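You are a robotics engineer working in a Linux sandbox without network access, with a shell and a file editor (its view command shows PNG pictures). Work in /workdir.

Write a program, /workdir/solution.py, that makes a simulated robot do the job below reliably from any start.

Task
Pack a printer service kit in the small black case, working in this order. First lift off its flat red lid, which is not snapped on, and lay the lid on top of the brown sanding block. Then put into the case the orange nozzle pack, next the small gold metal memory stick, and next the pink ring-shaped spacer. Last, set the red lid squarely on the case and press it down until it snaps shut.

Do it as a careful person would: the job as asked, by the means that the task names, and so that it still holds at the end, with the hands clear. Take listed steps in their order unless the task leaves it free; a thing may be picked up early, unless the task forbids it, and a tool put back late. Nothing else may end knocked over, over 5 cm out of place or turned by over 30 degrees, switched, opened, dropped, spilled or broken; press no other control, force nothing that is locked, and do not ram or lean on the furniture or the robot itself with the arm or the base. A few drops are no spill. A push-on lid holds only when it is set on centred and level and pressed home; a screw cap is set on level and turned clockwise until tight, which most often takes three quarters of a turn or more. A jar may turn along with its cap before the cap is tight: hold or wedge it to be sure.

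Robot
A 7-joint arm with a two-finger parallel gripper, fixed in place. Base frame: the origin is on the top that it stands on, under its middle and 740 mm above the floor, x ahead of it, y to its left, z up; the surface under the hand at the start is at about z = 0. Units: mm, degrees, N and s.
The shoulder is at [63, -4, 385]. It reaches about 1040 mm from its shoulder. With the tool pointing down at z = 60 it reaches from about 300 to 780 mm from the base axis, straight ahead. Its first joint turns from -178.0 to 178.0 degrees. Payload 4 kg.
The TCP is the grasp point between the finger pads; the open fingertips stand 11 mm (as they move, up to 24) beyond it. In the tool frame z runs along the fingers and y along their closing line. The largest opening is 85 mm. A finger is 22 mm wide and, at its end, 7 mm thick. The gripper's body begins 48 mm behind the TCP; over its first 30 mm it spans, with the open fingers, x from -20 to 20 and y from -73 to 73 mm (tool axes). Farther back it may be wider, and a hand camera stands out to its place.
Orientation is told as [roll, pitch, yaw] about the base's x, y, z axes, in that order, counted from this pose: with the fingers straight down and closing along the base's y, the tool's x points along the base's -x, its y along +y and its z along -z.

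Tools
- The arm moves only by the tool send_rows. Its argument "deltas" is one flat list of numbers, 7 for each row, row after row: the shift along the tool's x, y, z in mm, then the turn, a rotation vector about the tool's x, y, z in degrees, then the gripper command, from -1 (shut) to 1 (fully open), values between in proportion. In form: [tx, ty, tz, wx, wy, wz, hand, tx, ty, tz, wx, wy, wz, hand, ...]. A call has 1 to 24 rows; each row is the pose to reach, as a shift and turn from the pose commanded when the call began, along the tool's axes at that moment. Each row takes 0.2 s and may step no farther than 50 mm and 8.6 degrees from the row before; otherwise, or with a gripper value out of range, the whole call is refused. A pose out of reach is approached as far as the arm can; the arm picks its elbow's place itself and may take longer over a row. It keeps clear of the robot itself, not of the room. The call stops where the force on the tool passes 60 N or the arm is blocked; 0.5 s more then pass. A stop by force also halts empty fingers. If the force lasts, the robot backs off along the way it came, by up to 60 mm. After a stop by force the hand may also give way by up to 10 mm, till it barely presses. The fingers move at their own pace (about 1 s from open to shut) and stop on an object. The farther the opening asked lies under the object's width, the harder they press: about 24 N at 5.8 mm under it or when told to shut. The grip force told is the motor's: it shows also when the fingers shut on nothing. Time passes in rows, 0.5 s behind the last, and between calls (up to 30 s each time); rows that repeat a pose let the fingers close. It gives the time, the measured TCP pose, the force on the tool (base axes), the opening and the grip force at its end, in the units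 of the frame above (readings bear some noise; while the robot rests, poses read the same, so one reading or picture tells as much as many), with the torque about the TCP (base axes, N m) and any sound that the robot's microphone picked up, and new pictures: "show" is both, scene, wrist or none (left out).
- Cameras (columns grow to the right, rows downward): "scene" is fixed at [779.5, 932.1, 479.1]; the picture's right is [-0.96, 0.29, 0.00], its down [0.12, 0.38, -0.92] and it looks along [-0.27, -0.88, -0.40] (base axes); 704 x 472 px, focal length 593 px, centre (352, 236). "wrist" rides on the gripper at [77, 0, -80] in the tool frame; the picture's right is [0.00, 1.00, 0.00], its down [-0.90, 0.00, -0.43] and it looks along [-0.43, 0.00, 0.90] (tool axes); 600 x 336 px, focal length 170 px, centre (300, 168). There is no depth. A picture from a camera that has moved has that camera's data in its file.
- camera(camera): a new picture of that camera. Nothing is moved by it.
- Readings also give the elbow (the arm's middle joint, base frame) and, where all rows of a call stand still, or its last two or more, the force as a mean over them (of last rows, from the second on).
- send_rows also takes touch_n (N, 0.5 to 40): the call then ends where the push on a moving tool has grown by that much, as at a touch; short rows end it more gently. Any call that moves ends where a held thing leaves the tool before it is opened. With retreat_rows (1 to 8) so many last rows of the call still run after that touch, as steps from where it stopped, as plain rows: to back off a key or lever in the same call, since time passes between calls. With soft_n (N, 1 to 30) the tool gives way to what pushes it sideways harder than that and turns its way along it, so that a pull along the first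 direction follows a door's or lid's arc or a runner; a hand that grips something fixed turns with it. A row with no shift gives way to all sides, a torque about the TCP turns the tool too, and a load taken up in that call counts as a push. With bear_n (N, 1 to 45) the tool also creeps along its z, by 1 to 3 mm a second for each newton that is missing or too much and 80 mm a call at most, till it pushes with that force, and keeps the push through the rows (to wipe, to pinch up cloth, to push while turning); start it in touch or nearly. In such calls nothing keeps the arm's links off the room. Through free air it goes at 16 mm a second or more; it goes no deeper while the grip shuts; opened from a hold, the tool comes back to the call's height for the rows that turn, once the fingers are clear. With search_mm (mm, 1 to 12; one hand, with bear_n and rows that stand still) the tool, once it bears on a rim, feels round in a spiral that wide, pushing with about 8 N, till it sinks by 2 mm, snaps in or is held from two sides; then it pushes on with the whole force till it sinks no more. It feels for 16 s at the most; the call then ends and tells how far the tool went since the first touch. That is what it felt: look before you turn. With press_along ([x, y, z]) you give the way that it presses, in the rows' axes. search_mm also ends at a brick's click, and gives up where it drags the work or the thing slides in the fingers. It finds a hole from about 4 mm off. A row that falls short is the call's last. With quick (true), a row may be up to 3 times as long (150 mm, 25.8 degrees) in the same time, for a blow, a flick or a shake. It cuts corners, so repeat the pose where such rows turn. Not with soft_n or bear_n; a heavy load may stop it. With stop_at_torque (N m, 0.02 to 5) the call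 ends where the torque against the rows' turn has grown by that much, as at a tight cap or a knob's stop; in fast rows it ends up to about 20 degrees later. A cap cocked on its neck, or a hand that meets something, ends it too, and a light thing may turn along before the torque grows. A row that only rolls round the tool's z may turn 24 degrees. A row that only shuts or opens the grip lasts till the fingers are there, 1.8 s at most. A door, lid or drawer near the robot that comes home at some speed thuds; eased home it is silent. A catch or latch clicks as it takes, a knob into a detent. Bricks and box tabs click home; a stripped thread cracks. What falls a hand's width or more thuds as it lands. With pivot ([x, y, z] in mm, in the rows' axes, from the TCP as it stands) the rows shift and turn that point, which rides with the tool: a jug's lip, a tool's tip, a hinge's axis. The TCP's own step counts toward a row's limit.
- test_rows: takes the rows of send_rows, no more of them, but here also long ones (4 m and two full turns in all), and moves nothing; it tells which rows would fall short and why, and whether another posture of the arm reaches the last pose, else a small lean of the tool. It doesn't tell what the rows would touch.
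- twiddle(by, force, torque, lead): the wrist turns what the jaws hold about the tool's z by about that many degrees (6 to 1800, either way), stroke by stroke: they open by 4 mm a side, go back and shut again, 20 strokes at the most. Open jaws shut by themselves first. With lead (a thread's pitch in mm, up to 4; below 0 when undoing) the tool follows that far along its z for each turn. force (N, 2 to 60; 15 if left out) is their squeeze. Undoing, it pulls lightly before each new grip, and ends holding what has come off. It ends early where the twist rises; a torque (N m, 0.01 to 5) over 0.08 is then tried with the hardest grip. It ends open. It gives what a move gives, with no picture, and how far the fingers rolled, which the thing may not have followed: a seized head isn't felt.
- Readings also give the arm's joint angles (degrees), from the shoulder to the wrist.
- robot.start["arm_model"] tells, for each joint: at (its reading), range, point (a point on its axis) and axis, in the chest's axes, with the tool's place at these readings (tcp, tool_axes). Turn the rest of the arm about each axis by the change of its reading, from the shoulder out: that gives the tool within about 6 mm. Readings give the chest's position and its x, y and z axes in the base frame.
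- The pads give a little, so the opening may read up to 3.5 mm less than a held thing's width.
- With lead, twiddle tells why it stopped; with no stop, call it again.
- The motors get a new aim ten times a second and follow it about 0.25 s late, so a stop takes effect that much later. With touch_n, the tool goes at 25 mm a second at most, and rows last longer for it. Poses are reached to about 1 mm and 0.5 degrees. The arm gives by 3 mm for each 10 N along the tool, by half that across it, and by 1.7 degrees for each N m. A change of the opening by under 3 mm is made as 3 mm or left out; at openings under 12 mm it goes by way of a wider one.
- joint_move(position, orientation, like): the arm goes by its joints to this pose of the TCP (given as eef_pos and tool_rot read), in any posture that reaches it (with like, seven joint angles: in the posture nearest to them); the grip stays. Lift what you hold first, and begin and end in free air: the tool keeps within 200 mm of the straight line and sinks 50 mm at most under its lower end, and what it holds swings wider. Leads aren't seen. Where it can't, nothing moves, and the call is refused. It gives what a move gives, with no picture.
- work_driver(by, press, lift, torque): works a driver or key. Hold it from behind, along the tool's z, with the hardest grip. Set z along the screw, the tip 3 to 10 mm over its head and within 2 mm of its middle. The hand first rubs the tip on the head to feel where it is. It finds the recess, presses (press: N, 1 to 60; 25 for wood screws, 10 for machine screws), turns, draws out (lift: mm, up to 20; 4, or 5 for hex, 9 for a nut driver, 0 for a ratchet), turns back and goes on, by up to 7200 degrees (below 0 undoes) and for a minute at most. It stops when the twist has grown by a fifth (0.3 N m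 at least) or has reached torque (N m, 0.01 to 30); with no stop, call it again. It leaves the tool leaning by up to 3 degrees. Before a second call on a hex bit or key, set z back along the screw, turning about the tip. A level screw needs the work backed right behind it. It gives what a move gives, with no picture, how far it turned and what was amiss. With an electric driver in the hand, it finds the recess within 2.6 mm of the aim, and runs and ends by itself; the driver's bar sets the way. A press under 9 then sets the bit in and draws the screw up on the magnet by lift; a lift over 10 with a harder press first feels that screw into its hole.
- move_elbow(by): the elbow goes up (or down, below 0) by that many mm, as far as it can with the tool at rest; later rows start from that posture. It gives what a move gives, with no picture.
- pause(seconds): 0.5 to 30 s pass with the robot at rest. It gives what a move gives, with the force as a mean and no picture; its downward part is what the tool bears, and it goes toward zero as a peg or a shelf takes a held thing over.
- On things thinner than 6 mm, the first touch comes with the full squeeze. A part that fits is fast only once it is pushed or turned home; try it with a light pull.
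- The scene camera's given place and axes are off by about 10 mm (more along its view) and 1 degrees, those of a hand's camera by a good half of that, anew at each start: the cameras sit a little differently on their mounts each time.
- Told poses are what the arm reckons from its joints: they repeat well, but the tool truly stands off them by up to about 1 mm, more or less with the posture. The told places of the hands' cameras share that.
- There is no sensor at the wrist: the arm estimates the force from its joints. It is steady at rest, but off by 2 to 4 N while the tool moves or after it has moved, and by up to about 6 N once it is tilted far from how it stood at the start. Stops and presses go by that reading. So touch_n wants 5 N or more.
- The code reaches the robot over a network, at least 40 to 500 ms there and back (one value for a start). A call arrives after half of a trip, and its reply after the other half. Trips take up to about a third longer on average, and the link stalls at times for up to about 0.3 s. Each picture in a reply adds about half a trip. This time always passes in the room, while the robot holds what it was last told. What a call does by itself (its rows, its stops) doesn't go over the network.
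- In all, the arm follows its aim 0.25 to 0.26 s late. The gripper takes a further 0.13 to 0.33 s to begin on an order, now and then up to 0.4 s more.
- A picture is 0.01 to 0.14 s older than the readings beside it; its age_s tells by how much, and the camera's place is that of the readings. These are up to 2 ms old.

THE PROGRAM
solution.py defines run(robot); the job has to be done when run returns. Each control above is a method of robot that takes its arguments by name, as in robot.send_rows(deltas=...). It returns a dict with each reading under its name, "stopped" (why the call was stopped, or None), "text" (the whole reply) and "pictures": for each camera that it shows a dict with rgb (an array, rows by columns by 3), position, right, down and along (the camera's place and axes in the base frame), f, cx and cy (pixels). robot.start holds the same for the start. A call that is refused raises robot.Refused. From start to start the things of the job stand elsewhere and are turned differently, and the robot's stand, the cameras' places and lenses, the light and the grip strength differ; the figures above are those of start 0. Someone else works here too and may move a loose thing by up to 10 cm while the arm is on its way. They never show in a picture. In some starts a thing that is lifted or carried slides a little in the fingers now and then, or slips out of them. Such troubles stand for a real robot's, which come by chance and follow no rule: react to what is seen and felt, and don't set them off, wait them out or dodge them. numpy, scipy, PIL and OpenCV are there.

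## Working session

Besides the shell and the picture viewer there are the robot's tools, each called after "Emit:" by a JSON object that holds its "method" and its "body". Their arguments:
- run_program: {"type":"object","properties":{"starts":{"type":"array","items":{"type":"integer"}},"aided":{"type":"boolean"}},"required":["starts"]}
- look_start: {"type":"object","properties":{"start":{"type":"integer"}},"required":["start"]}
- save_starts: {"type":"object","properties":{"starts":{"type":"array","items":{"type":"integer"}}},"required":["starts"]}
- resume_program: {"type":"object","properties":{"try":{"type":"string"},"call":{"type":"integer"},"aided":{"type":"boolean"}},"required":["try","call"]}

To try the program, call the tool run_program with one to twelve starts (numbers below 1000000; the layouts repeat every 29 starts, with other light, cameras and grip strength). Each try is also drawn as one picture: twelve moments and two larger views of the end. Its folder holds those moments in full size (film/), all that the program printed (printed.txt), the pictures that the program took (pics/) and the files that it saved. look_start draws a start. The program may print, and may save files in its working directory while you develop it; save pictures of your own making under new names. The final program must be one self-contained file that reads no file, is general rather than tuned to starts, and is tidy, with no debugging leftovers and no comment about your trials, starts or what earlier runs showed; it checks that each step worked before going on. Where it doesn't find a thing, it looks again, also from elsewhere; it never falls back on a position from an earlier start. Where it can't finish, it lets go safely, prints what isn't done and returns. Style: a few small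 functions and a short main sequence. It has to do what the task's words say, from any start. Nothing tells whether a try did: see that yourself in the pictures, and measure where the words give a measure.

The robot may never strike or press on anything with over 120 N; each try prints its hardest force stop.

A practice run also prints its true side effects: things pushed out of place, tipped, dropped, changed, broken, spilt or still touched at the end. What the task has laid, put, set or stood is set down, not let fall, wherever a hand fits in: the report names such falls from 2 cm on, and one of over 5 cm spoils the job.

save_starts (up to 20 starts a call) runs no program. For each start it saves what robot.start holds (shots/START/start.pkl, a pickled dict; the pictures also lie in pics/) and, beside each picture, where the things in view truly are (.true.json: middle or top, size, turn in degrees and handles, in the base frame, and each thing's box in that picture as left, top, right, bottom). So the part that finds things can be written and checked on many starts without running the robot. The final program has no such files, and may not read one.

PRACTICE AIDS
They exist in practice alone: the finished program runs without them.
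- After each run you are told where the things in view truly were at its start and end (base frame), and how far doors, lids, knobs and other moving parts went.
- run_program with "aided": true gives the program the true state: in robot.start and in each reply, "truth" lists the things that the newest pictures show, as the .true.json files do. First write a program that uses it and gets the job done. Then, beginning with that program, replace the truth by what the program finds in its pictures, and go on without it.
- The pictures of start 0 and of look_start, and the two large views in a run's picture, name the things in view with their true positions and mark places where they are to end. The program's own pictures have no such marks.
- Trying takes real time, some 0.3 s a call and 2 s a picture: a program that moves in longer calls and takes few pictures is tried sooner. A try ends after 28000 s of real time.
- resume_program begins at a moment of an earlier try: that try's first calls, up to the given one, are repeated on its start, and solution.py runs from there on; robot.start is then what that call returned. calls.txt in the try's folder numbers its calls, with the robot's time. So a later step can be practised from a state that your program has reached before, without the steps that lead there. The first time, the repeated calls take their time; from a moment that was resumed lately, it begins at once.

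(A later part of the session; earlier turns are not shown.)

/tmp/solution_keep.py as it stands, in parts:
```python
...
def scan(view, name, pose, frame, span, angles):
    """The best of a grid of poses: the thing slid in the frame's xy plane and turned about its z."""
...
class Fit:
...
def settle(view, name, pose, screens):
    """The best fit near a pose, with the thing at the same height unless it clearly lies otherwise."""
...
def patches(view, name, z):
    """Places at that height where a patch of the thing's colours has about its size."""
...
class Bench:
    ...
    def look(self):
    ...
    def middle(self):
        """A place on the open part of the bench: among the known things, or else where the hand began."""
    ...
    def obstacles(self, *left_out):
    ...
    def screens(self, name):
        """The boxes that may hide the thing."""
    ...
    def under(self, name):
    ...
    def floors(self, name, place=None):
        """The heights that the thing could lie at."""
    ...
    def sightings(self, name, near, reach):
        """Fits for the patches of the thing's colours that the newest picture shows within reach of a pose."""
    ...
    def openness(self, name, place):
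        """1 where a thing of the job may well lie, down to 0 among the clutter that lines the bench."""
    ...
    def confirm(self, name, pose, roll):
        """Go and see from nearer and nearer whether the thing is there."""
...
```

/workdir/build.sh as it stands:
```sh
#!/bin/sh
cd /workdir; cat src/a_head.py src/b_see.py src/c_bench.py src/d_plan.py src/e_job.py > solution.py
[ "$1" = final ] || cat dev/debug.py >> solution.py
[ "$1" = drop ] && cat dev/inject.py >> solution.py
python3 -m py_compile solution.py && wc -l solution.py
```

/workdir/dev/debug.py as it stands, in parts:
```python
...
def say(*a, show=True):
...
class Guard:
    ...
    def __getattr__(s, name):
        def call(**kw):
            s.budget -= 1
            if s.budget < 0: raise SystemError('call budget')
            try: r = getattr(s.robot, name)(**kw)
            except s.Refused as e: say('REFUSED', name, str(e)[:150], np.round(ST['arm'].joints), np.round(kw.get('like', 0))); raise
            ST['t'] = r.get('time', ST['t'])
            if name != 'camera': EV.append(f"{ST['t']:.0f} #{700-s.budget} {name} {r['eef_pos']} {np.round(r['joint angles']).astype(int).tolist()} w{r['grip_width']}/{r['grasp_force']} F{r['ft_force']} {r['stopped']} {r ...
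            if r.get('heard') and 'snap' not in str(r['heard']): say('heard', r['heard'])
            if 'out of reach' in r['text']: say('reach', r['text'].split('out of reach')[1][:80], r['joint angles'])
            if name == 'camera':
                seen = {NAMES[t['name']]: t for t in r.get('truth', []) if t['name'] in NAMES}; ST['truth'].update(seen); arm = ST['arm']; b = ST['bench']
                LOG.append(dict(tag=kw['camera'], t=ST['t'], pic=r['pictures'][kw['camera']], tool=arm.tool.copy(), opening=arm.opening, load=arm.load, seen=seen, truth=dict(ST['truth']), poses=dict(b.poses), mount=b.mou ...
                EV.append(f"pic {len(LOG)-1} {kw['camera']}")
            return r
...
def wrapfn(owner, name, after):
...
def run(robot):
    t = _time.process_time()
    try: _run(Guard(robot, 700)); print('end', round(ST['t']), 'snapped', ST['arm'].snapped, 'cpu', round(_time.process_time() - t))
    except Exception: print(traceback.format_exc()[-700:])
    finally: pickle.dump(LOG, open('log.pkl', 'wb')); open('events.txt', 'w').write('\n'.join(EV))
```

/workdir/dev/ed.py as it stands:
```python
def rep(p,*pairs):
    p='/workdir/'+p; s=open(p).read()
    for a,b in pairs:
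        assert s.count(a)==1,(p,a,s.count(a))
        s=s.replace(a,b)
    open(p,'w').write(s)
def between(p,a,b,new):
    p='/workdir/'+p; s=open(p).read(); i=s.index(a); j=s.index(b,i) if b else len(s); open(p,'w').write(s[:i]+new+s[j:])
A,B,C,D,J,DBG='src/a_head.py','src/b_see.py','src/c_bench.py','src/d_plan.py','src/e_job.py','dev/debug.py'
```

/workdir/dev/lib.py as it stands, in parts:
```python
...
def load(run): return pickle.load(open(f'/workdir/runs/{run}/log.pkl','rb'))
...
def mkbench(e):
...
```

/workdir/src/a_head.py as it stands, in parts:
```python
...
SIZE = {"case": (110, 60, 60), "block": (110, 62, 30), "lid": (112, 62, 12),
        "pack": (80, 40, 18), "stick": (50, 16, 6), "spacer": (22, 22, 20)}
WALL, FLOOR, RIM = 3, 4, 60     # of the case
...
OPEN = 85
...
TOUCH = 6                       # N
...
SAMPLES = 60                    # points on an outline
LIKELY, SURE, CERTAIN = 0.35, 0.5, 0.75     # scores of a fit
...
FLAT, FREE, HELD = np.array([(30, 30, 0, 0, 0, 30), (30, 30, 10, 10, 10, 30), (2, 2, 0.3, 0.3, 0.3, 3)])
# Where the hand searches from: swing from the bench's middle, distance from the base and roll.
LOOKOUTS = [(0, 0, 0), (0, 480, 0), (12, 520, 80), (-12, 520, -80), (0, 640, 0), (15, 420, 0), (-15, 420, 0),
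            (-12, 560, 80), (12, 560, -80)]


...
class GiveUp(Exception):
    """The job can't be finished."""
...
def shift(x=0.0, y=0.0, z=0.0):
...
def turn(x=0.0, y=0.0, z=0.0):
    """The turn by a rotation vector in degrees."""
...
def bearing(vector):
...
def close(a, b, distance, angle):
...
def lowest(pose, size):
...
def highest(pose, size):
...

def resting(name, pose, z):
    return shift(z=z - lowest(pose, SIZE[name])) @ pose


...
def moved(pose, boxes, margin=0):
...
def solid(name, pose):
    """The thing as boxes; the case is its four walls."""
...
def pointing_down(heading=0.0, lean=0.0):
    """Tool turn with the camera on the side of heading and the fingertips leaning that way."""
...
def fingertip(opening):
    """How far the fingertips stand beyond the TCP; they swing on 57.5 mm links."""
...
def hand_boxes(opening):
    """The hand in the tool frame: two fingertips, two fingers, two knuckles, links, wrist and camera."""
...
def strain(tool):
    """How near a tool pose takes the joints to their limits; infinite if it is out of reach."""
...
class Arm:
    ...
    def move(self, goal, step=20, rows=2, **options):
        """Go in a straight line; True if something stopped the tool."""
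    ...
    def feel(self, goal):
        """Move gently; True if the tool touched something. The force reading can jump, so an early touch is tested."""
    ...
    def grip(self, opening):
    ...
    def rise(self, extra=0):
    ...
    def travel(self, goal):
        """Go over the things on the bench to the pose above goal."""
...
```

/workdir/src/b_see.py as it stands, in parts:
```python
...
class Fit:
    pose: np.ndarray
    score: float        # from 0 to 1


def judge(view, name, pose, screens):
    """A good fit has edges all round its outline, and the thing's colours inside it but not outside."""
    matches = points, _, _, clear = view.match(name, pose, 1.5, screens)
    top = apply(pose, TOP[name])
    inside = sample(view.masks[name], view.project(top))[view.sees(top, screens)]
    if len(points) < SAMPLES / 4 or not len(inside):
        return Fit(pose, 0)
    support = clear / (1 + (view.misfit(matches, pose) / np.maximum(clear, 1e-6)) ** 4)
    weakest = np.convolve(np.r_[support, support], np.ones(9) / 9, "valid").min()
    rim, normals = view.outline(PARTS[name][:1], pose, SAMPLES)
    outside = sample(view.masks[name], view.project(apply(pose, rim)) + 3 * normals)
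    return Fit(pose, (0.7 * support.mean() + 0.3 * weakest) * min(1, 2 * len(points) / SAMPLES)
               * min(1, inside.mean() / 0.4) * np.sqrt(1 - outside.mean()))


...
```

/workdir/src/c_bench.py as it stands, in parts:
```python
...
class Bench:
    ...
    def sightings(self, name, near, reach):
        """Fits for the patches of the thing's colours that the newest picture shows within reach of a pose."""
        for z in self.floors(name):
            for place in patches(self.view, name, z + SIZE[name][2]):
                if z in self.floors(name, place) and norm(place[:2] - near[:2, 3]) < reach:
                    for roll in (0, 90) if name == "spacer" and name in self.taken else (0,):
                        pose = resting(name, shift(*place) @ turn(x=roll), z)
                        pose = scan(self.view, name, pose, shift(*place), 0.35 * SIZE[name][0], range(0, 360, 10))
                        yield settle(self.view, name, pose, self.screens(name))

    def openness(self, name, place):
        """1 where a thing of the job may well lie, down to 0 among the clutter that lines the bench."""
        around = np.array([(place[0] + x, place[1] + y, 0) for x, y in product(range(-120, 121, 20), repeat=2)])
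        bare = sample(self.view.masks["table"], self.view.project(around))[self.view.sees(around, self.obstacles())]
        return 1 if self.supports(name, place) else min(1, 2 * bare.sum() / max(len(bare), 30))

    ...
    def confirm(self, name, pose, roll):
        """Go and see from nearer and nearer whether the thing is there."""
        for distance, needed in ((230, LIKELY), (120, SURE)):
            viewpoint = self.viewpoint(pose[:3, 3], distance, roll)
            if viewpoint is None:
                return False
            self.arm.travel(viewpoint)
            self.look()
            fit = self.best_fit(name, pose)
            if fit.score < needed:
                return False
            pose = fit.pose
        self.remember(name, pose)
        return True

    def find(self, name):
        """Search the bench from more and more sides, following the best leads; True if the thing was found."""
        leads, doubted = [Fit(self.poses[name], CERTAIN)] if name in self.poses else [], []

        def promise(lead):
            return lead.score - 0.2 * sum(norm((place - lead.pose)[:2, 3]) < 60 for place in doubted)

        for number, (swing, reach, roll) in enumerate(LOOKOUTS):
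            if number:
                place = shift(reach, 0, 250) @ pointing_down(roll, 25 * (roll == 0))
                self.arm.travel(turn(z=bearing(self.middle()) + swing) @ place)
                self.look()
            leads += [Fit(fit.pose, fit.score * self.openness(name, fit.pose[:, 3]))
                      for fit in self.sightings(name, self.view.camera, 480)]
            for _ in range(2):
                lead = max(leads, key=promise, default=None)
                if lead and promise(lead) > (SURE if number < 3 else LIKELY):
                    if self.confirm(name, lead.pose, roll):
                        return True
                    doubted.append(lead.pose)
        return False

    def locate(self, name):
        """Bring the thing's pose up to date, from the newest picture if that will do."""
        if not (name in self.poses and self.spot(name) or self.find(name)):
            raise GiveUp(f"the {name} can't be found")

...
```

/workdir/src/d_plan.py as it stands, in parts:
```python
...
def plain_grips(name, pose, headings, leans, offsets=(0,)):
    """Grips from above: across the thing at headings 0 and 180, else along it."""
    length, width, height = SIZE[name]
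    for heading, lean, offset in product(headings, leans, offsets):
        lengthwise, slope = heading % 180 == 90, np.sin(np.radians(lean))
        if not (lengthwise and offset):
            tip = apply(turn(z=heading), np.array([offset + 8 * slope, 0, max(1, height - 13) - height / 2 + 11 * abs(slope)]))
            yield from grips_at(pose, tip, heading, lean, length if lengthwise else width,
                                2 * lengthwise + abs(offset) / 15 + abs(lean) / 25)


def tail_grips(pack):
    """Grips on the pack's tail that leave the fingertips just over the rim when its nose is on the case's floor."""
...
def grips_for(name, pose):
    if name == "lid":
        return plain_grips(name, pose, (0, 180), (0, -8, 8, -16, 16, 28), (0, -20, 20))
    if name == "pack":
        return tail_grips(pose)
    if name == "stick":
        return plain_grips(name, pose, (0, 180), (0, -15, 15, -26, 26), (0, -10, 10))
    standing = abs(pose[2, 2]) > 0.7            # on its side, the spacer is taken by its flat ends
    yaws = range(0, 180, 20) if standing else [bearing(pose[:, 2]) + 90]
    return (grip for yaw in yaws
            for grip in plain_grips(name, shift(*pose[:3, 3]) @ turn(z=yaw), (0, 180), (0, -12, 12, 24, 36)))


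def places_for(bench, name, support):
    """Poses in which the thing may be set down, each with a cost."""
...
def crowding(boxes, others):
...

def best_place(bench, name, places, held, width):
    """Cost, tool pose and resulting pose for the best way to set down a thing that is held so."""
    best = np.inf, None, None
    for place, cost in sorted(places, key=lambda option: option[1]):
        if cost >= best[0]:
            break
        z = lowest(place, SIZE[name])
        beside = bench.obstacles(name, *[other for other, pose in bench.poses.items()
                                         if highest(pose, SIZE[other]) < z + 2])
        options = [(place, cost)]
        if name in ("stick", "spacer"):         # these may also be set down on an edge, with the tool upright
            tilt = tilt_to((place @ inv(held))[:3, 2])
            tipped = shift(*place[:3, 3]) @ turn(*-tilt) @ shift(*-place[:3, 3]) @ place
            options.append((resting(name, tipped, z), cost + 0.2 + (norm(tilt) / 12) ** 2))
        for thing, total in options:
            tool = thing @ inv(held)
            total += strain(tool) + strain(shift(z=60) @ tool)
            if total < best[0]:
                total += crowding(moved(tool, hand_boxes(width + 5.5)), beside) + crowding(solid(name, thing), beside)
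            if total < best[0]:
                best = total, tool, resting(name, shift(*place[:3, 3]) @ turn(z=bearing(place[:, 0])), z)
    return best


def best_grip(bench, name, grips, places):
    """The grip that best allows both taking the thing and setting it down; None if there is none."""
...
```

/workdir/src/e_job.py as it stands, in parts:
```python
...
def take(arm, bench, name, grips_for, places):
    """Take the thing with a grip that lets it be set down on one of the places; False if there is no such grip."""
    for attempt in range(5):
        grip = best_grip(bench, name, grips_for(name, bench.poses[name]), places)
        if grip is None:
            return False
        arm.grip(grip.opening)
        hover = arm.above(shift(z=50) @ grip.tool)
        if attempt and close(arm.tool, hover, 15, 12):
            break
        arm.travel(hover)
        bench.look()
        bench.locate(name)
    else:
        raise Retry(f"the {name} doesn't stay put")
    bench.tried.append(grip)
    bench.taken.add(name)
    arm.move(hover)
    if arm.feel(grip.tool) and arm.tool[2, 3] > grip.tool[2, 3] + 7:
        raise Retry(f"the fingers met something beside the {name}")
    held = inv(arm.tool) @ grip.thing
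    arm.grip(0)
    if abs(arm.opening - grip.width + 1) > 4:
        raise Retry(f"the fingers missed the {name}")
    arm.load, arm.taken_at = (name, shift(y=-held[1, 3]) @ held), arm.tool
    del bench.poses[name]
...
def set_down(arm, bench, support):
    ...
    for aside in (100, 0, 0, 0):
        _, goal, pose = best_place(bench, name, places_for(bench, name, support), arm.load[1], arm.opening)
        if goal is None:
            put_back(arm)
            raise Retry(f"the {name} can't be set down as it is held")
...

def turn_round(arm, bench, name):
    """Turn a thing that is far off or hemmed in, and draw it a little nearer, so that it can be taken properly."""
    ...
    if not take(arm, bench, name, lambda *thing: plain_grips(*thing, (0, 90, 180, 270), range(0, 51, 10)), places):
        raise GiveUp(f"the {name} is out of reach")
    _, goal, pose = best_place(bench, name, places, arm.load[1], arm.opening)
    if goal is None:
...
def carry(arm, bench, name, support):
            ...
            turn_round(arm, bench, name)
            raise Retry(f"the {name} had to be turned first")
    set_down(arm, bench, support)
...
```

```bash
cd /workdir/dev; python3 - <<'E'
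from ed import *
rep(A,('''# Where the hand searches from: swing from the bench's middle, distance from the base and roll.
LOOKOUTS = [(0, 0, 0), (0, 480, 0), (12, 520, 80), (-12, 520, -80), (0, 640, 0), (15, 420, 0), (-15, 420, 0),
            (-12, 560, 80), (12, 560, -80)]
''','''# Where the hand searches from: swing from the bench's middle, distance from the base, roll and lean.
LOOKOUTS = [(0, 480, 0, 25), (0, 380, 0, 0), (22, 480, 70, 25), (0, 700, 0, 25), (22, 380, 45, 25),
            (15, 640, 90, 40), (-18, 480, -70, 25), (-18, 380, -45, 25), (-15, 640, -90, 40)]
# The other ways in which a thing can stand once it has been dropped, as turns from lying flat.
STANCES = {"pack": [(90, 0, 0), (0, 90, 0)], "spacer": [(90, 0, 0)]}
'''))
rep(B,('''    return Fit(pose, (0.7 * support.mean() + 0.3 * weakest) * min(1, 2 * len(points) / SAMPLES)
               * min(1, inside.mean() / 0.4) * np.sqrt(1 - outside.mean()))
''','''    colour = 1.35 * inside.mean() if name == "block" else min(1, inside.mean() / 0.4)    # its edges are faint
    return Fit(pose, (0.7 * support.mean() + 0.3 * weakest) * min(1, 2 * len(points) / SAMPLES)
               * colour * np.sqrt(1 - outside.mean()))
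'''),("    score: float        # from 0 to 1\n","    score: float        # from 0 to about 1\n"))
between(C,'        for z in self.floors(name):\n            for place in patches','    def openness','''        stances = STANCES.get(name, []) if name in self.taken else []
        for z, stance in product(self.floors(name), [(0, 0, 0), *stances]):
            pose = resting(name, turn(*stance), z)
            for place in patches(self.view, name, min(highest(pose, SIZE[name]), z + 55)):
                if z in self.floors(name, place) and norm(place[:2] - near[:2, 3]) < reach:
                    found = scan(self.view, name, shift(*place[:2]) @ pose, shift(*place), 0.35 * SIZE[name][0],
                                 range(0, 360, 10))
                    yield settle(self.view, name, found, self.screens(name))

''')
rep(C,('''            if fit.score < needed:
                return False
''','''            if fit.score < needed or fit.score * self.openness(name, fit.pose[:, 3]) < LIKELY:
                return False
'''))
between(C,'        leads, doubted = [Fit(self.poses[name], CERTAIN)]','    def locate','''        leads, doubted = [Fit(self.poses[name], CERTAIN)] if name in self.poses else [], []
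        if name in self.taken:
            leads.append(Fit(resting(name, self.poses["case"], FLOOR), SURE))

        def doubts(lead):
            return sum(norm((place - lead.pose)[:2, 3]) < 60 for place in doubted)

        for number, lookout in enumerate([None] + LOOKOUTS):
            if lookout:
                swing, reach, *attitude = lookout
                self.arm.travel(turn(z=bearing(self.middle()) + swing) @ shift(reach, 0, 250) @ pointing_down(*attitude))
            self.look()
            leads += [Fit(fit.pose, fit.score * self.openness(name, fit.pose[:, 3]))
                      for fit in self.sightings(name, self.view.camera, 480)]
            for _ in range(2):
                lead = max(leads, key=lambda lead: lead.score - 0.2 * doubts(lead), default=None)
                if lead and lead.score - 0.2 * doubts(lead) > (SURE if number < 4 else LIKELY):
                    if self.confirm(name, lead.pose, roll=(0, 80, -80)[doubts(lead) % 3]):
                        return True
                    doubted.append(lead.pose)
        return False

''')
rep(D,('''        if not (lengthwise and offset):
''','''        if not (lengthwise and (offset or length > OPEN)):
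'''),
('''def best_place(bench, name, places, held, width):
    """Cost, tool pose and resulting pose for the best way to set down a thing that is held so."""
''','''def best_place(bench, name, places, held, width, turning=0):
    """Cost, tool pose and resulting pose for the best way to set down a thing that is held so.

    Any way for which the hand has to turn from how it stands costs turning more.
    """
'''),
('''            total += strain(tool) + strain(shift(z=60) @ tool)
''','''            total += strain(tool) + strain(shift(z=60) @ tool) + turning * (not close(tool, bench.arm.tool, np.inf, 30))
'''))
open('/workdir/'+D,'a').write('''

def best_push(bench, name, pose):
    """Where the shut fingers begin and end to tip over a thing that stands on edge, or to slide a flat one clear."""
    size, best = SIZE[name], (np.inf, None)
    others = bench.obstacles(name, *bench.under(name))
    axes, way, z = ((2,), 45, highest(pose, size) - 10) if upended(pose) else ((0, 1), 85, lowest(pose, size) + 3)
    for axis, side, heading, lean in product(axes, (-1, 1), (0, 180), (0, -20, 20, 40)):
        frame = shift(*pose[:2, 3], z) @ turn(z=bearing(side * pose[:, axis]))
        start, end = (frame @ shift(x - size[axis] / 2 - 20, 0, 11 * abs(np.sin(np.radians(lean))))
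                      @ pointing_down(heading, lean) @ shift(z=-fingertip(0)) for x in (0, way))
        after = end @ inv(start) @ pose
        cost = (strain(start) + strain(end) + abs(lean) / 25 + norm(after[:2, 3] - bench.middle()) / 50
                + crowding(moved(start, hand_boxes(0)), others + solid(name, pose))
                + crowding(moved(end, hand_boxes(0)) + solid(name, after), others) / 10)
        if cost < best[0]:
            best = cost, (start, end)
    return best[1]
''')
rep(A,('''def resting(name, pose, z):''','''def upended(pose):
    return abs(pose[2, 2]) < 0.5


def resting(name, pose, z):'''))
rep(D,('''    standing = abs(pose[2, 2]) > 0.7            # on its side, the spacer is taken by its flat ends
    yaws = range(0, 180, 20) if standing else [bearing(pose[:, 2]) + 90]
''','''    yaws = [bearing(pose[:, 2]) + 90] if upended(pose) else range(0, 180, 20)      # on its side, by its flat ends
'''),('''    if name == "pack":
        return tail_grips(pose)
''','''    if name == "pack":
        return tail_grips(pose)
'''))
rep(J,('''        _, goal, pose = best_place(bench, name, places_for(bench, name, support), arm.load[1], arm.opening)
        if goal is None:
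            put_back''','''        _, goal, pose = best_place(bench, name, places_for(bench, name, support), arm.load[1], arm.opening,
                                   turning=0 if aside else 25)
        if goal is None:
            put_back'''),
('''        grip = best_grip(bench, name, grips_for(name, bench.poses[name]), places)
        if grip is None:
''','''        grip = best_grip(bench, name, grips_for(name, bench.poses[name]), places)
        if grip is None or name == "pack" and upended(bench.poses[name]):
'''),
('''        raise GiveUp(f"the {name} is out of reach")
''','''        return shove(arm, bench, name)
'''),
('''def turn_round(''','''def shove(arm, bench, name):
    """Push a thing that can't be gripped as it is."""
    push = best_push(bench, name, bench.poses[name])
    if push is None:
        raise GiveUp(f"the {name} is out of reach")
    start, end = push
    arm.grip(0)
    arm.travel(start)
    del bench.poses[name]
    bench.taken.add(name)
    if not arm.feel(start):
        arm.move(end, step=4, touch_n=2 * TOUCH)
        arm.move(arm.tool @ inv(end) @ start @ inv(start) @ end)
    arm.rise(60)


def turn_round('''),
('''had to be turned first''','''had to be moved first'''))
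rep(J,('''        arm.move(arm.tool @ inv(end) @ start @ inv(start) @ end)
''',''))
E
cd ..; ./build.sh; cd dev; cat > t1.py <<'E'
from lib import *
for r,ks in (('019_start4',range(32,49)),('019_start9',range(39,51))):
    L=load(r)
    for k in ks:
        e=L[k]; t=e['seen'].get('pack')
        if not t: continue
        b=mkbench(e); b.poses.pop('pack',None); b.taken={'pack'}; t0=time.time()
        F=sorted(b.sightings('pack',b.view.camera,480),key=lambda f:-f.score)
        print(r,k,round(time.time()-t0,1),[(round(f.score,2),(f.pose[:3,3]-t['centre']).round().astype(int).tolist()) for f in F[:3]])
    b.poses['pack']=F[0].pose if r=='x' else resting('pack',shift(*t['centre'])@turn(z=t['yaw'])@turn(*((90,0,0) if '4' in r else (0,90,0))),0)
    p=best_push(b,'pack',b.poses['pack']); print(t,p and (p[0][:3,3].round(),p[1][:3,3].round(),p[0][:3,2].round(2)))
e=load('019_start21')[-1]; b=mkbench(e); p=best_push(b,'lid',b.poses['lid']); print(p[0][:3,3].round(),p[1][:3,3].round(),p[0][:3,2].round(2))
E
OMP_NUM_THREADS=1 python3 t1.py | sed 's/np.float64//g'
```

```text
1060 solution.py
019_start4 32 1.1 [((0.95), [2, 0, 0]), ((0.42), [-99, -384, -11]), ((0.4), [-126, -387, -11])]
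019_start4 33 1.8 [((0.75), [2, -1, 0]), ((0.37), [-136, -384, 0]), ((0.35), [-68, -410, 20])]
019_start4 34 2.2 [((0.82), [2, -1, 0]), ((0.43), [-104, -501, 20]), ((0.35), [-136, -383, 0])]
019_start4 35 2.1 [((0.81), [3, -3, -1]), ((0.59), [-437, -296, -11]), ((0.36), [-422, -276, 0])]
019_start4 36 0.7 [((0.99), [0, 0, 0]), ((0.97), [5, -7, -8]), ((0.3), [-112, 3, 0])]
019_start4 37 0.8 [((0.9), [1, 0, 0]), ((0.48), [-141, -407, 0]), ((0.46), [-119, -355, 20])]
019_start4 38 0.9 [((0.9), [1, 0, 0]), ((0.38), [-119, -357, 20]), ((0.36), [-96, -26, 20])]
019_start4 39 0.3 [((0.94), [1, 0, 0]), ((0.34), [-3, -3, -11]), ((0.29), [-12, 23, 20])]
019_start4 40 0.6 [((0.99), [2, -2, 0]), ((0.61), [-28, -271, -11]), ((0.49), [-38, -265, 0])]
019_start4 41 0.6 [((0.98), [1, -1, 0]), ((0.42), [4, -9, 20]), ((0.3), [9, 3, -11])]
019_start4 42 0.9 [((0.53), [-150, -421, 0]), ((0.39), [-133, -403, 20]), ((0.32), [-21, -275, -11])]
019_start4 43 1.6 [((0.88), [1, -1, 0]), ((0.41), [-3, -13, -11]), ((0.33), [-135, -375, 0])]
019_start4 44 1.7 [((0.91), [1, 0, 0]), ((0.77), [-96, -502, 22]), ((0.45), [-106, -15, 30])]
019_start4 45 0.8 [((0.98), [1, 0, 0]), ((0.4), [-113, -18, 0]), ((0.33), [-401, 551, -11])]
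019_start4 46 2.5 [((0.97), [2, -1, 0]), ((0.84), [-15, -5, 21]), ((0.45), [-452, -355, 0])]
019_start4 47 1.2 [((0.94), [1, -1, 0]), ((0.39), [-438, -293, -11]), ((0.38), [4, -1, 20])]
019_start4 48 0.8 [((0.65), [5, -12, -11]), ((0.57), [5, -6, 0]), ((0.49), [-16, -2, 20])]
{'name': 'nozzle pack', 'centre': [640.0, -161.0, 20.0], 'size': [80.0, 40.0, 18.0], 'yaw': 3.0, 'tilt': 90, 'foot_top_z': [0.0, 40.0]} (array([ 642., -190.,   54.]), array([ 639., -145.,   54.]), array([-0., -0., -1.]))
019_start9 39 2.5 [((0.51), [0, 0, 0]), ((0.42), [4, 5, -20]), ((0.4), [20, -2, -31])]
019_start9 40 0.8 [((0.79), [0, 1, 0]), ((0.62), [240, -86, -31]), ((0.53), [12, -23, -31])]
019_start9 41 0.7 [((0.85), [0, 1, 0]), ((0.45), [292, -234, -31]), ((0.41), [266, -224, -20])]
019_start9 42 0.7 [((0.81), [0, 2, 0]), ((0.45), [267, -224, -20]), ((0.39), [306, -242, -31])]
019_start9 43 1.1 [((0.84), [0, 1, 0]), ((0.57), [276, -223, -20]), ((0.41), [25, -413, -31])]
019_start9 44 0.3 [((0.29), [245, -101, -31]), ((0.27), [228, -116, 0]), ((0.22), [251, -112, -20])]
019_start9 45 0.6 [((0.88), [-8, 0, -8]), ((0.47), [-49, 2, -20]), ((0.26), [552, 212, -20])]
019_start9 46 2.1 [((0.43), [43, -413, -31]), ((0.38), [261, -268, 0]), ((0.33), [247, -264, -20])]
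019_start9 47 1.8 [((0.85), [1, 0, 0]), ((0.76), [21, -10, -24]), ((0.35), [15, -20, -31])]
019_start9 48 2.1 [((0.87), [0, 0, 0]), ((0.47), [260, -104, -31]), ((0.47), [1, 8, -31])]
019_start9 49 1.3 [((0.83), [1, 1, 0]), ((0.4), [229, -83, 0]), ((0.39), [259, -274, 0])]
019_start9 50 0.5 [((0.76), [0, 1, 0]), ((0.36), [346, 224, -31]), ((0.32), [-1, -6, -20])]
{'name': 'nozzle pack', 'centre': [497.0, 234.0, 40.0], 'size': [80.0, 40.0, 18.0], 'yaw': 82.0, 'tilt': 90, 'foot_top_z': [0.0, 80.0]} (array([493., 205.,  94.]), array([499., 250.,  94.]), array([ 0., -0., -1.]))
[503. 276.  27.] [536. 197.  27.] [ 0.  0. -1.]
```

```bash
cd /workdir; sed -i "s/^DROPS = .*/DROPS = dict(lid=1, pack=2, stick=1, spacer=1)/" dev/inject.py; sed -i "s/700-s.budget/900-s.budget/; s/Guard(robot, 700)/Guard(robot, 900)/" dev/debug.py; cat >> dev/debug.py <<'E'
wrapfn(globals(), 'best_push', lambda p, b, n, pose: say('PUSH', n, pose[:3, 3].round(), p and p[0][:3, 3].round()))
E
./build.sh drop; grep -n "def shove" -A16 src/e_job.py; ls runs | tail -3
```

```text
1080 solution.py
77:def shove(arm, bench, name):
78-    """Push a thing that can't be gripped as it is."""
79-    push = best_push(bench, name, bench.poses[name])
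80-    if push is None:
81-        raise GiveUp(f"the {name} is out of reach")
82-    start, end = push
83-    arm.grip(0)
84-    arm.travel(start)
85-    del bench.poses[name]
86-    bench.taken.add(name)
87-    if not arm.feel(start):
88-        arm.move(end, step=4, touch_n=2 * TOUCH)
89-    arm.rise(60)
90-
91-
92-def turn_round(arm, bench, name):
93-    """Turn a thing that is far off or hemmed in, and draw it a little nearer, so that it can be taken properly."""
019_start23
019_start4
019_start9
```

Emit:
{"method": "run_program", "body": {"starts": [22,4,26,27,28,21,9,17], "aided": true}}

```text
start 22: the program ran to its end; ended at 288 s after 157 calls; force stops 0; side effects: none; picture: runs/020_start22/film.png
truly, at the start (base frame, mm): fuse case lid middle [430.0, -313.0, 67.0], turned 155.0 degrees; sanding block middle [166.0, -221.0, 15.0], turned 116.0 degrees; nozzle pack middle [654.0, -118.0, 9.0], turned 50.0 degrees; fuse case middle [430.0, -313.0, 30.0], turned 155.0 degrees; metal memory stick middle [226.0, 208.0, 3.0], turned -7.0 degrees; pink printed spacer middle [514.0, -265.0, 10.0], turned -5.0 degrees; sponge middle [247.0, -106.0, 16.0]
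truly, at the end (base frame, mm): fuse case lid middle [167.0, -222.0, 36.0], turned 117.0 degrees; sanding block middle [166.0, -221.0, 15.0], turned 116.0 degrees; nozzle pack middle [439.0, -321.0, 13.0], turned 159.0 degrees; fuse case middle [429.0, -316.0, 30.0], turned 155.0 degrees; metal memory stick middle [478.0, 37.0, 8.0], turned -55.0 degrees; pink printed spacer middle [514.0, -265.0, 10.0], turned -5.0 degrees; pink printed cube middle [354.0, -478.0, 13.0], turned 71.0 degrees; blue printed hook middle [373.0, -547.0, 8.0], turned -151.0 degrees; blue printed gear middle [308.0, -520.0, 10.0], turned 34.0 degrees; green printed cube middle [456.0, -548.0, 13.0], turned 172.0 degrees; white printed spacer middle [376.0, -611.0, 10.0], turned -3.0 degrees; hex key middle [322.0, -626.0, 3.0], turned 140.0 degrees; grey printed bracket middle [239.0, -454.0, 18.0], turned -77.0 degrees; orange printed gear middle [470.0, -612.0, 10.0], turned 135.0 degrees; ruler middle [520.0, -541.0, 2.0], turned 135.0 degrees; cross screwdriver middle [184.0, -495.0, 15.0], turned 137.0 degrees
truly, parts that move: tweezer leaf turns from 0 (shut) to 4 (open) degrees: -0 at the start, -0 to -0 on the way, -0 at the end; sliding caliper jaw slides from 0 (shut) to 150 (open) mm: 21 at the start, 21 to 21 on the way, 21 at the end
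104 DROP lid [ 322. -232.   92.]
106 heard thud
108 RETRY the lid slipped out
175 DROP pack [ 411. -300.  122.]
178 RETRY the pack slipped out
212 DROP stick [431.  63.  92.]
215 RETRY the stick slipped out
240 confirm stick [ 430. -314.    7.] False pic 47
247 confirm stick [477.  37.   3.] False pic 49
286 confirm stick [ 379. -598.    3.] False pic 55
Stopped: the stick can't be found. Not done: put the memory stick into the case; put the spacer into the case; snap the lid shut on the case.
end 288 snapped False cpu 27

start 4: the program ran to its end; ended at 376 s after 214 calls; force stops 0; side effects: none; picture: runs/020_start4/film.png
truly, at the start (base frame, mm): fuse case lid middle [417.0, -105.0, 67.0], turned -132.0 degrees; sanding block middle [503.0, -193.0, 15.0], turned 156.0 degrees; nozzle pack middle [721.0, -103.0, 9.0], turned 86.0 degrees; fuse case middle [417.0, -104.0, 30.0], turned -132.0 degrees; metal memory stick middle [275.0, 95.0, 3.0], turned 110.0 degrees; pink printed spacer middle [595.0, -50.0, 10.0], turned 112.0 degrees; sponge middle [283.0, -71.0, 16.0]
truly, at the end (base frame, mm): fuse case lid middle [503.0, -193.0, 36.0], turned 156.0 degrees; sanding block middle [503.0, -193.0, 15.0], turned 156.0 degrees; nozzle pack middle [413.0, -109.0, 13.0], turned -132.0 degrees; fuse case middle [416.0, -105.0, 30.0], turned -132.0 degrees; metal memory stick middle [428.0, -92.0, 25.0], turned -133.0 degrees; pink printed spacer middle [476.0, -72.0, 11.0], turned 140.0 degrees; sponge middle [283.0, -71.0, 16.0]; tweezer leaf middle [284.0, -334.0, 4.0], turned to -0.0 degrees (shut 0.0, open 4.0); steel tweezers middle [285.0, -328.0, 4.0], turned 121.0 degrees; pink printed cube middle [389.0, -443.0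, 13.0], turned 71.0 degrees; stuck first layer middle [629.0, -431.0, 9.0], turned 135.0 degrees; grey printed bracket middle [274.0, -419.0, 18.0], turned -77.0 degrees; spare build plate middle [629.0, -431.0, 3.0], turned 135.0 degrees
truly, parts that move: tweezer leaf turns from 0 (shut) to 4 (open) degrees: -0 at the start, -0 to -0 on the way, -0 at the end
88 DROP lid [ 504. -192.   91.]
91 RETRY the lid slipped out
145 DROP pack [ 547. -153.  120.]
148 RETRY the pack slipped out
178 DROP pack [ 492. -161.  120.]
181 RETRY the pack slipped out
188 PUSH pack [ 527. -133.   20.] [ 518. -142.   56.]
208 RETRY the pack had to be moved first
226 PUSH pack [ 555. -102.   20.] [574. -80.  54.]
240 RETRY the pack had to be moved first
306 DROP stick [474. -91.  92.]
308 RETRY the stick slipped out
365 DROP spacer [502. -51.  95.]
367 RETRY the spacer slipped out
374 PUSH spacer [477. -73.  11.] None
Stopped: the spacer is out of reach. Not done: put the spacer into the case; snap the lid shut on the case.
end 376 snapped False cpu 27

start 26: the program ran to its end; ended at 912 s after 464 calls; force stops 0; side effects: none; picture: runs/020_start26/film.png
truly, at the start (base frame, mm): fuse case lid middle [552.0, 217.0, 67.0], turned -88.0 degrees; sanding block middle [437.0, 77.0, 15.0], turned -127.0 degrees; nozzle pack middle [722.0, 429.0, 9.0], turned 46.0 degrees; fuse case middle [552.0, 217.0, 30.0], turned -88.0 degrees; metal memory stick middle [193.0, 469.0, 3.0], turned 119.0 degrees; pink printed spacer middle [364.0, 220.0, 10.0], turned -166.0 degrees; steel tweezers middle [434.0, -30.0, 4.0], turned 166.0 degrees; tweezer leaf middle [437.0, -36.0, 4.0], turned to -0.0 degrees (shut 0.0, open 4.0); pink printed cube middle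 [588.0, -38.0, 13.0], turned 116.0 degrees; grey printed bracket middle [490.0, -102.0, 18.0], turned -32.0 degrees; blue printed gear middle [585.0, -100.0, 10.0], turned 79.0 degrees; sponge middle [250.0, 150.0, 16.0]; blue printed hook middle [651.0, -73.0, 8.0], turned -106.0 degrees; green printed cube middle [710.0, -15.0, 13.0], turned -143.0 degrees; cross screwdriver middle [480.0, -170.0, 15.0], turned -178.0 degrees; stuck first layer middle [750.0, 140.0, 9.0], turned 180.0 degrees
truly, at the end (base frame, mm): fuse case lid middle [546.0, 211.0, 66.0], turned -89.0 degrees; sanding block middle [437.0, 77.0, 15.0], turned -127.0 degrees; fuse case middle [545.0, 210.0, 30.0], turned -89.0 degrees; stuck first layer middle [750.0, 140.0, 9.0], turned 180.0 degrees; spare build plate middle [750.0, 140.0, 3.0], turned 180.0 degrees; pink printed cube middle [588.0, -38.0, 13.0], turned 116.0 degrees; steel tweezers middle [434.0, -30.0, 4.0], turned 166.0 degrees; tweezer leaf middle [437.0, -36.0, 4.0], turned to -0.0 degrees (shut 0.0, open 4.0); ruler middle [750.0, 35.0, 2.0], turned 180.0 degrees; green printed cube middle [710.0, -15.0, 13.0], turned -143.0 degrees; sponge middle [250.0, 150.0, 16.0]; blue printed hook middle [651.0, -73.0, 8.0], turned -106.0 degrees; grey printed bracket middle [490.0, -102.0, 18.0], turned -32.0 degrees; blue printed gear middle [585.0, -100.0, 10.0], turned 79.0 degrees; orange printed gear middle [765.0, -50.0, 10.0], turned 180.0 degrees; white printed spacer middle [698.0, -116.0, 10.0], turned 42.0 degrees
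truly, parts that move: tweezer leaf turns from 0 (shut) to 4 (open) degrees: -0 at the start, -0 to -0 on the way, -0 at the end
129 DROP lid [504. 200.  93.]
132 RETRY the lid slipped out
202 DROP pack [732. 390. 112.]
206 RETRY the pack slipped out
252 DROP pack [536. 337. 118.]
256 RETRY the pack slipped out
332 DROP stick [315. 402.  93.]
334 heard thud
335 RETRY the stick slipped out
403 DROP spacer [549. 105.  97.]
404 heard thud
406 RETRY the spacer slipped out
498 RETRY the lid didn't snap shut
546 RETRY the lid didn't snap shut
593 RETRY the lid didn't snap shut
656 RETRY the lid didn't snap shut
718 RETRY the lid didn't snap shut
764 RETRY the lid didn't snap shut
810 RETRY the lid didn't snap shut
860 RETRY the lid didn't snap shut
908 RETRY the lid didn't snap shut
Stopped: the lid didn't snap shut. Not done: snap the lid shut on the case.
end 912 snapped False cpu 36

start 27: the program ran to its end; ended at 1071 s after 575 calls; force stops 0; side effects: none; picture: runs/020_start27/film.png
truly, at the start (base frame, mm): fuse case lid middle [489.0, 208.0, 67.0], turned 163.0 degrees; sanding block middle [346.0, 141.0, 15.0], turned 84.0 degrees; nozzle pack middle [543.0, 384.0, 9.0], turned 101.0 degrees; fuse case middle [490.0, 208.0, 30.0], turned 163.0 degrees; metal memory stick middle [430.0, 473.0, 3.0], turned -37.0 degrees; pink printed spacer middle [301.0, 453.0, 10.0], turned 1.0 degrees; pink printed cube middle [588.0, 12.0, 13.0], turned 116.0 degrees; steel tweezers middle [434.0, 20.0, 4.0], turned 166.0 degrees; tweezer leaf middle [437.0, 14.0, 4.0], turned to -0.0 degrees (shut 0.0, open 4.0); grey printed bracket middle [490.0, -52.0, 18.0], turned -32.0 degrees; blue printed gear middle [585.0, -50.0, 10.0], turned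 79.0 degrees; blue printed hook middle [651.0, -23.0, 8.0], turned -106.0 degrees; green printed cube middle [710.0, 35.0, 13.0], turned -143.0 degrees; cross screwdriver middle [480.0, -120.0, 15.0], turned -178.0 degrees; white printed spacer middle [698.0, -66.0, 10.0], turned 42.0 degrees; ruler middle [750.0, 85.0, 2.0], turned 180.0 degrees
truly, at the end (base frame, mm): fuse case lid middle [487.0, 209.0, 66.0], turned -18.0 degrees; sanding block middle [341.0, 141.0, 15.0], turned 84.0 degrees; fuse case middle [485.0, 208.0, 30.0], turned 162.0 degrees; steel tweezers middle [434.0, 20.0, 4.0], turned 166.0 degrees; tweezer leaf middle [437.0, 14.0, 4.0], turned to -0.0 degrees (shut 0.0, open 4.0); pink printed cube middle [588.0, 12.0, 13.0], turned 116.0 degrees; sponge middle [250.0, 200.0, 16.0]; grey printed bracket middle [490.0, -52.0, 18.0], turned -32.0 degrees; stuck first layer middle [750.0, 190.0, 9.0], turned 180.0 degrees; spare build plate middle [750.0, 190.0, 3.0], turned 180.0 degrees; blue printed gear middle [585.0, -50.0, 10.0], turned 79.0 degrees; green printed cube middle [710.0, 35.0, 13.0], turned -143.0 degrees; blue printed hook middle [651.0, -23.0, 8.0], turned -106.0 degrees; ruler middle [750.0, 85.0, 2.0], turned 180.0 degrees; cross screwdriver middle [480.0, -120.0, 15.0], turned -178.0 degrees; wire brush middle [300.0, -68.0, 20.0], turned -179.0 degrees
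truly, parts that move: tweezer leaf turns from 0 (shut) to 4 (open) degrees: -0 at the start, -0 to -0 on the way, -0 at the end
105 DROP lid [379. 141.  91.]
108 RETRY the lid slipped out
174 RETRY the fingers missed the pack
204 DROP pack [402. 400. 109.]
208 RETRY the pack slipped out
241 DROP pack [549. 350. 106.]
244 RETRY the pack slipped out
272 RETRY the pack slipped out
332 RETRY the pack can't be set down as it is held
395 RETRY the pack can't be set down as it is held
436 RETRY the pack slipped out
515 DROP stick [479. 110.  89.]
518 RETRY the stick slipped out
526 confirm stick [478. 109.   3.] False pic 69
593 DROP spacer [384. 244.  97.]
597 RETRY the spacer slipped out
688 RETRY the lid didn't snap shut
733 RETRY the lid didn't snap shut
778 RETRY the lid didn't snap shut
822 RETRY the lid didn't snap shut
866 RETRY the lid didn't snap shut
924 RETRY the lid didn't snap shut
970 RETRY the lid didn't snap shut
1019 RETRY the lid didn't snap shut
1067 RETRY the lid didn't snap shut
Stopped: the lid didn't snap shut. Not done: snap the lid shut on the case.
end 1071 snapped False cpu 52

start 28: the program ran to its end; ended at 751 s after 439 calls; force stops 0; side effects: none; picture: runs/020_start28/film.png
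truly, at the start (base frame, mm): fuse case lid middle [405.0, 219.0, 67.0], turned 138.0 degrees; sanding block middle [526.0, 69.0, 15.0], turned 24.0 degrees; nozzle pack middle [772.0, 401.0, 9.0], turned -8.0 degrees; fuse case middle [406.0, 219.0, 30.0], turned 138.0 degrees; metal memory stick middle [210.0, 430.0, 3.0], turned 26.0 degrees; pink printed spacer middle [276.0, 380.0, 10.0], turned -160.0 degrees; sponge middle [250.0, 150.0, 16.0]; steel tweezers middle [434.0, -30.0, 4.0], turned 166.0 degrees; tweezer leaf middle [437.0, -36.0, 4.0], turned to -0.0 degrees (shut 0.0, open 4.0); pink printed cube middle [588.0, -38.0, 13.0], turned 116.0 degrees; grey printed bracket middle [490.0, -102.0, 18.0], turned -32.0 degrees
truly, at the end (base frame, mm): fuse case lid middle [400.0, 218.0, 66.0], turned 138.0 degrees; sanding block middle [528.0, 66.0, 15.0], turned 24.0 degrees; fuse case middle [400.0, 217.0, 30.0], turned 138.0 degrees; sponge middle [250.0, 150.0, 16.0]; tweezer leaf middle [437.0, -36.0, 4.0], turned to -0.0 degrees (shut 0.0, open 4.0); steel tweezers middle [434.0, -30.0, 4.0], turned 166.0 degrees; pink printed cube middle [588.0, -38.0, 13.0], turned 116.0 degrees; grey printed bracket middle [490.0, -102.0, 18.0], turned -32.0 degrees; wire brush middle [300.0, -118.0, 20.0], turned -179.0 degrees; stuck first layer middle [750.0, 140.0, 9.0], turned 180.0 degrees; spare build plate middle [750.0, 140.0, 3.0], turned 180.0 degrees; blue printed gear middle [585.0, -100.0, 10.0], turned 79.0 degrees
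truly, parts that move: tweezer leaf turns from 0 (shut) to 4 (open) degrees: -0 at the start, -0 to -0 on the way, -0 at the end
46 confirm pack [540.  75.  39.] False pic 12
108 DROP lid [513. 107.  91.]
112 RETRY the lid slipped out
164 RETRY the fingers missed the pack
191 DROP pack [544. 173. 116.]
194 RETRY the pack slipped out
224 DROP pack [467. 199.  96.]
227 RETRY the pack slipped out
300 DROP stick [363. 140.  89.]
302 RETRY the stick slipped out
360 DROP spacer [435. 226.  97.]
363 RETRY the spacer slipped out
415 RETRY the lid didn't snap shut
455 RETRY the lid didn't snap shut
507 RETRY the lid didn't snap shut
547 RETRY the lid didn't snap shut
602 RETRY the lid didn't snap shut
642 RETRY the lid didn't snap shut
656 RETRY the lid slipped out
708 RETRY the lid didn't snap shut
748 RETRY the lid didn't snap shut
Stopped: the lid didn't snap shut. Not done: snap the lid shut on the case.
end 751 snapped False cpu 33

start 21: the program ran to its end; ended at 261 s after 143 calls; force stops 0; side effects: none; picture: runs/020_start21/film.png
truly, at the start (base frame, mm): fuse case lid middle [449.0, 361.0, 67.0], turned 180.0 degrees; sanding block middle [466.0, 179.0, 15.0], turned 112.0 degrees; nozzle pack middle [746.0, 490.0, 9.0], turned -111.0 degrees; fuse case middle [450.0, 361.0, 30.0], turned 180.0 degrees; metal memory stick middle [333.0, 313.0, 3.0], turned -159.0 degrees; pink printed spacer middle [310.0, 382.0, 10.0], turned 93.0 degrees; sponge middle [250.0, 200.0, 16.0]; tweezer leaf middle [437.0, 14.0, 4.0], turned to -0.0 degrees (shut 0.0, open 4.0); steel tweezers middle [434.0, 20.0, 4.0], turned 166.0 degrees
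truly, at the end (base frame, mm): fuse case lid middle [465.0, 179.0, 36.0], turned -68.0 degrees; sanding block middle [466.0, 179.0, 15.0], turned 112.0 degrees; nozzle pack middle [476.0, 257.0, 20.0], turned 132.0 degrees; fuse case middle [449.0, 361.0, 30.0], turned 180.0 degrees; metal memory stick middle [333.0, 313.0, 3.0], turned -159.0 degrees; pink printed spacer middle [310.0, 382.0, 10.0], turned 93.0 degrees; sponge middle [250.0, 200.0, 16.0]; steel tweezers middle [434.0, 20.0, 4.0], turned 166.0 degrees; tweezer leaf middle [437.0, 14.0, 4.0], turned to -0.0 degrees (shut 0.0, open 4.0); pink printed cube middle [588.0, 12.0, 13.0], turned 116.0 degrees; stuck first layer middle [750.0, 190.0, 9.0], turned 180.0 degrees; spare build plate middle [750.0, 190.0, 3.0], turned 180.0 degrees; grey printed bracket middle [490.0, -52.0, 18.0], turned -32.0 degrees; green printed cube middle [710.0, 35.0, 13.0], turned -143.0 degrees; blue printed gear middle [585.0, -50.0, 10.0], turned 79.0 degrees; ruler middle [750.0, 85.0, 2.0], turned 180.0 degrees
truly, parts that move: tweezer leaf turns from 0 (shut) to 4 (open) degrees: -0 at the start, -0 to -0 on the way, -0 at the end
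110 DROP lid [558. 219.  91.]
113 RETRY the lid slipped out
172 RETRY the pack slipped out
207 DROP pack [580. 416. 118.]
209 RETRY the pack slipped out
240 DROP pack [428. 311. 122.]
243 RETRY the pack slipped out
258 PUSH pack [476. 256.  20.] None
Stopped: the pack is out of reach. Not done: put the nozzle pack into the case; put the memory stick into the case; put the spacer into the case; snap the lid shut on the case.
end 261 snapped False cpu 18

start 9: the program ran to its end; ended at 318 s after 150 calls; force stops 0; side effects: none; picture: runs/020_start9/film.png
truly, at the start (base frame, mm): fuse case lid middle [575.0, 199.0, 67.0], turned 90.0 degrees; sanding block middle [424.0, 96.0, 15.0], turned 44.0 degrees; nozzle pack middle [721.0, 356.0, 9.0], turned 139.0 degrees; fuse case middle [575.0, 198.0, 30.0], turned 90.0 degrees; metal memory stick middle [368.0, 260.0, 3.0], turned -103.0 degrees; pink printed spacer middle [569.0, 284.0, 10.0], turned 169.0 degrees; masking tape middle [390.0, -380.0, 433.0], turned 180.0 degrees; cross screwdriver middle [480.0, -170.0, 15.0], turned -178.0 degrees; grey printed bracket middle [490.0, -102.0, 18.0], turned -32.0 degrees; steel tweezers middle [434.0, -30.0, 4.0], turned 166.0 degrees; tweezer leaf middle [437.0, -36.0, 4.0], turned to -0.0 degrees (shut 0.0, open 4.0); blue printed gear middle [585.0, -100.0, 10.0], turned 79.0 degrees; pink printed cube middle [588.0, -38.0, 13.0], turned 116.0 degrees; parts bin middle [465.0, -335.0, 63.0], turned 180.0 degrees; wire brush middle [300.0, -118.0, 20.0], turned -179.0 degrees; blue printed hook middle [651.0, -73.0, 8.0], turned -106.0 degrees
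truly, at the end (base frame, mm): fuse case lid middle [424.0, 96.0, 36.0], turned 44.0 degrees; sanding block middle [425.0, 96.0, 15.0], turned 44.0 degrees; nozzle pack middle [544.0, 276.0, 41.0], turned 134.0 degrees; fuse case middle [575.0, 198.0, 30.0], turned 90.0 degrees; metal memory stick middle [368.0, 260.0, 3.0], turned -103.0 degrees; pink printed spacer middle [569.0, 284.0, 10.0], turned 169.0 degrees; stuck first layer middle [750.0, 140.0, 9.0], turned 180.0 degrees; spare build plate middle [750.0, 140.0, 3.0], turned 180.0 degrees; pink printed cube middle [588.0, -38.0, 13.0], turned 116.0 degrees; sponge middle [250.0, 150.0, 16.0]; steel tweezers middle [434.0, -30.0, 4.0], turned 166.0 degrees; ruler middle [750.0, 35.0, 2.0], turned 180.0 degrees; tweezer leaf middle [437.0, -36.0, 4.0], turned to -0.0 degrees (shut 0.0, open 4.0); green printed cube middle [710.0, -15.0, 13.0], turned -143.0 degrees; blue printed hook middle [651.0, -73.0, 8.0], turned -106.0 degrees; grey printed bracket middle [490.0, -102.0, 18.0], turned -32.0 degrees
truly, parts that move: tweezer leaf turns from 0 (shut) to 4 (open) degrees: -0 at the start, -0 to -0 on the way, -0 at the end
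108 DROP lid [388. 182.  92.]
112 RETRY the lid slipped out
178 RETRY the fingers missed the pack
232 RETRY the pack had to be moved first
266 DROP pack [532. 271. 120.]
271 RETRY the pack slipped out
308 confirm pack [576. 200.  13.] False pic 43
313 PUSH pack [542. 264.  20.] None
Stopped: the pack is out of reach. Not done: put the nozzle pack into the case; put the memory stick into the case; put the spacer into the case; snap the lid shut on the case.
end 317 snapped False cpu 24

start 17: the program ran to its end; ended at 123 s after 59 calls; force stops 0; side effects: fuse case/cap was dropped, not set down; picture: runs/020_start17/film.png
truly, at the start (base frame, mm): fuse case lid middle [378.0, 235.0, 67.0], turned 43.0 degrees; sanding block middle [415.0, 87.0, 15.0], turned 95.0 degrees; nozzle pack middle [517.0, 104.0, 9.0], turned -169.0 degrees; fuse case middle [378.0, 235.0, 30.0], turned 43.0 degrees; metal memory stick middle [140.0, 326.0, 3.0], turned -94.0 degrees; pink printed spacer middle [152.0, 425.0, 10.0], turned 105.0 degrees; sponge middle [250.0, 150.0, 16.0]
truly, at the end (base frame, mm): fuse case lid middle [344.0, 111.0, 6.0], turned 88.0 degrees; sanding block middle [416.0, 87.0, 15.0], turned 96.0 degrees; nozzle pack middle [517.0, 104.0, 9.0], turned -169.0 degrees; fuse case middle [377.0, 235.0, 30.0], turned 43.0 degrees; metal memory stick middle [140.0, 326.0, 3.0], turned -94.0 degrees; pink printed spacer middle [152.0, 425.0, 10.0], turned 105.0 degrees; sponge middle [250.0, 150.0, 16.0]; tweezer leaf middle [437.0, -36.0, 4.0], turned to -0.0 degrees (shut 0.0, open 4.0); steel tweezers middle [434.0, -30.0, 4.0], turned 166.0 degrees; wire brush middle [300.0, -118.0, 20.0], turned -179.0 degrees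; grey printed bracket middle [490.0, -102.0, 18.0], turned -32.0 degrees; pink printed cube middle [588.0, -38.0, 13.0], turned 116.0 degrees; microfibre cloth middle [23.0, 55.0, 3.0], its own corners [[174.0, 222.0, 3.0], [-142.0, 205.0, 4.0], [-128.0, -111.0, 3.0], [190.0, -96.0, 5.0]], 100% lying open; cross screwdriver middle [480.0, -170.0, 15.0], turned -178.0 degrees; blue printed gear middle [585.0, -100.0, 10.0], turned 79.0 degrees; pliers middle [259.0, -212.0, 8.0], turned 180.0 degrees
truly, parts that move: tweezer leaf turns from 0 (shut) to 4 (open) degrees: -0 at the start, -0 to -0 on the way, -0 at the end
104 DROP lid [362. 112.  95.]
107 RETRY the lid slipped out
117 PUSH lid [344. 110.   6.] None
Stopped: the lid is out of reach. Not done: lay the lid on the sanding block; put the nozzle pack into the case; put the memory stick into the case; put the spacer into the case; snap the lid shut on the case.
end 123 snapped False cpu 9
```

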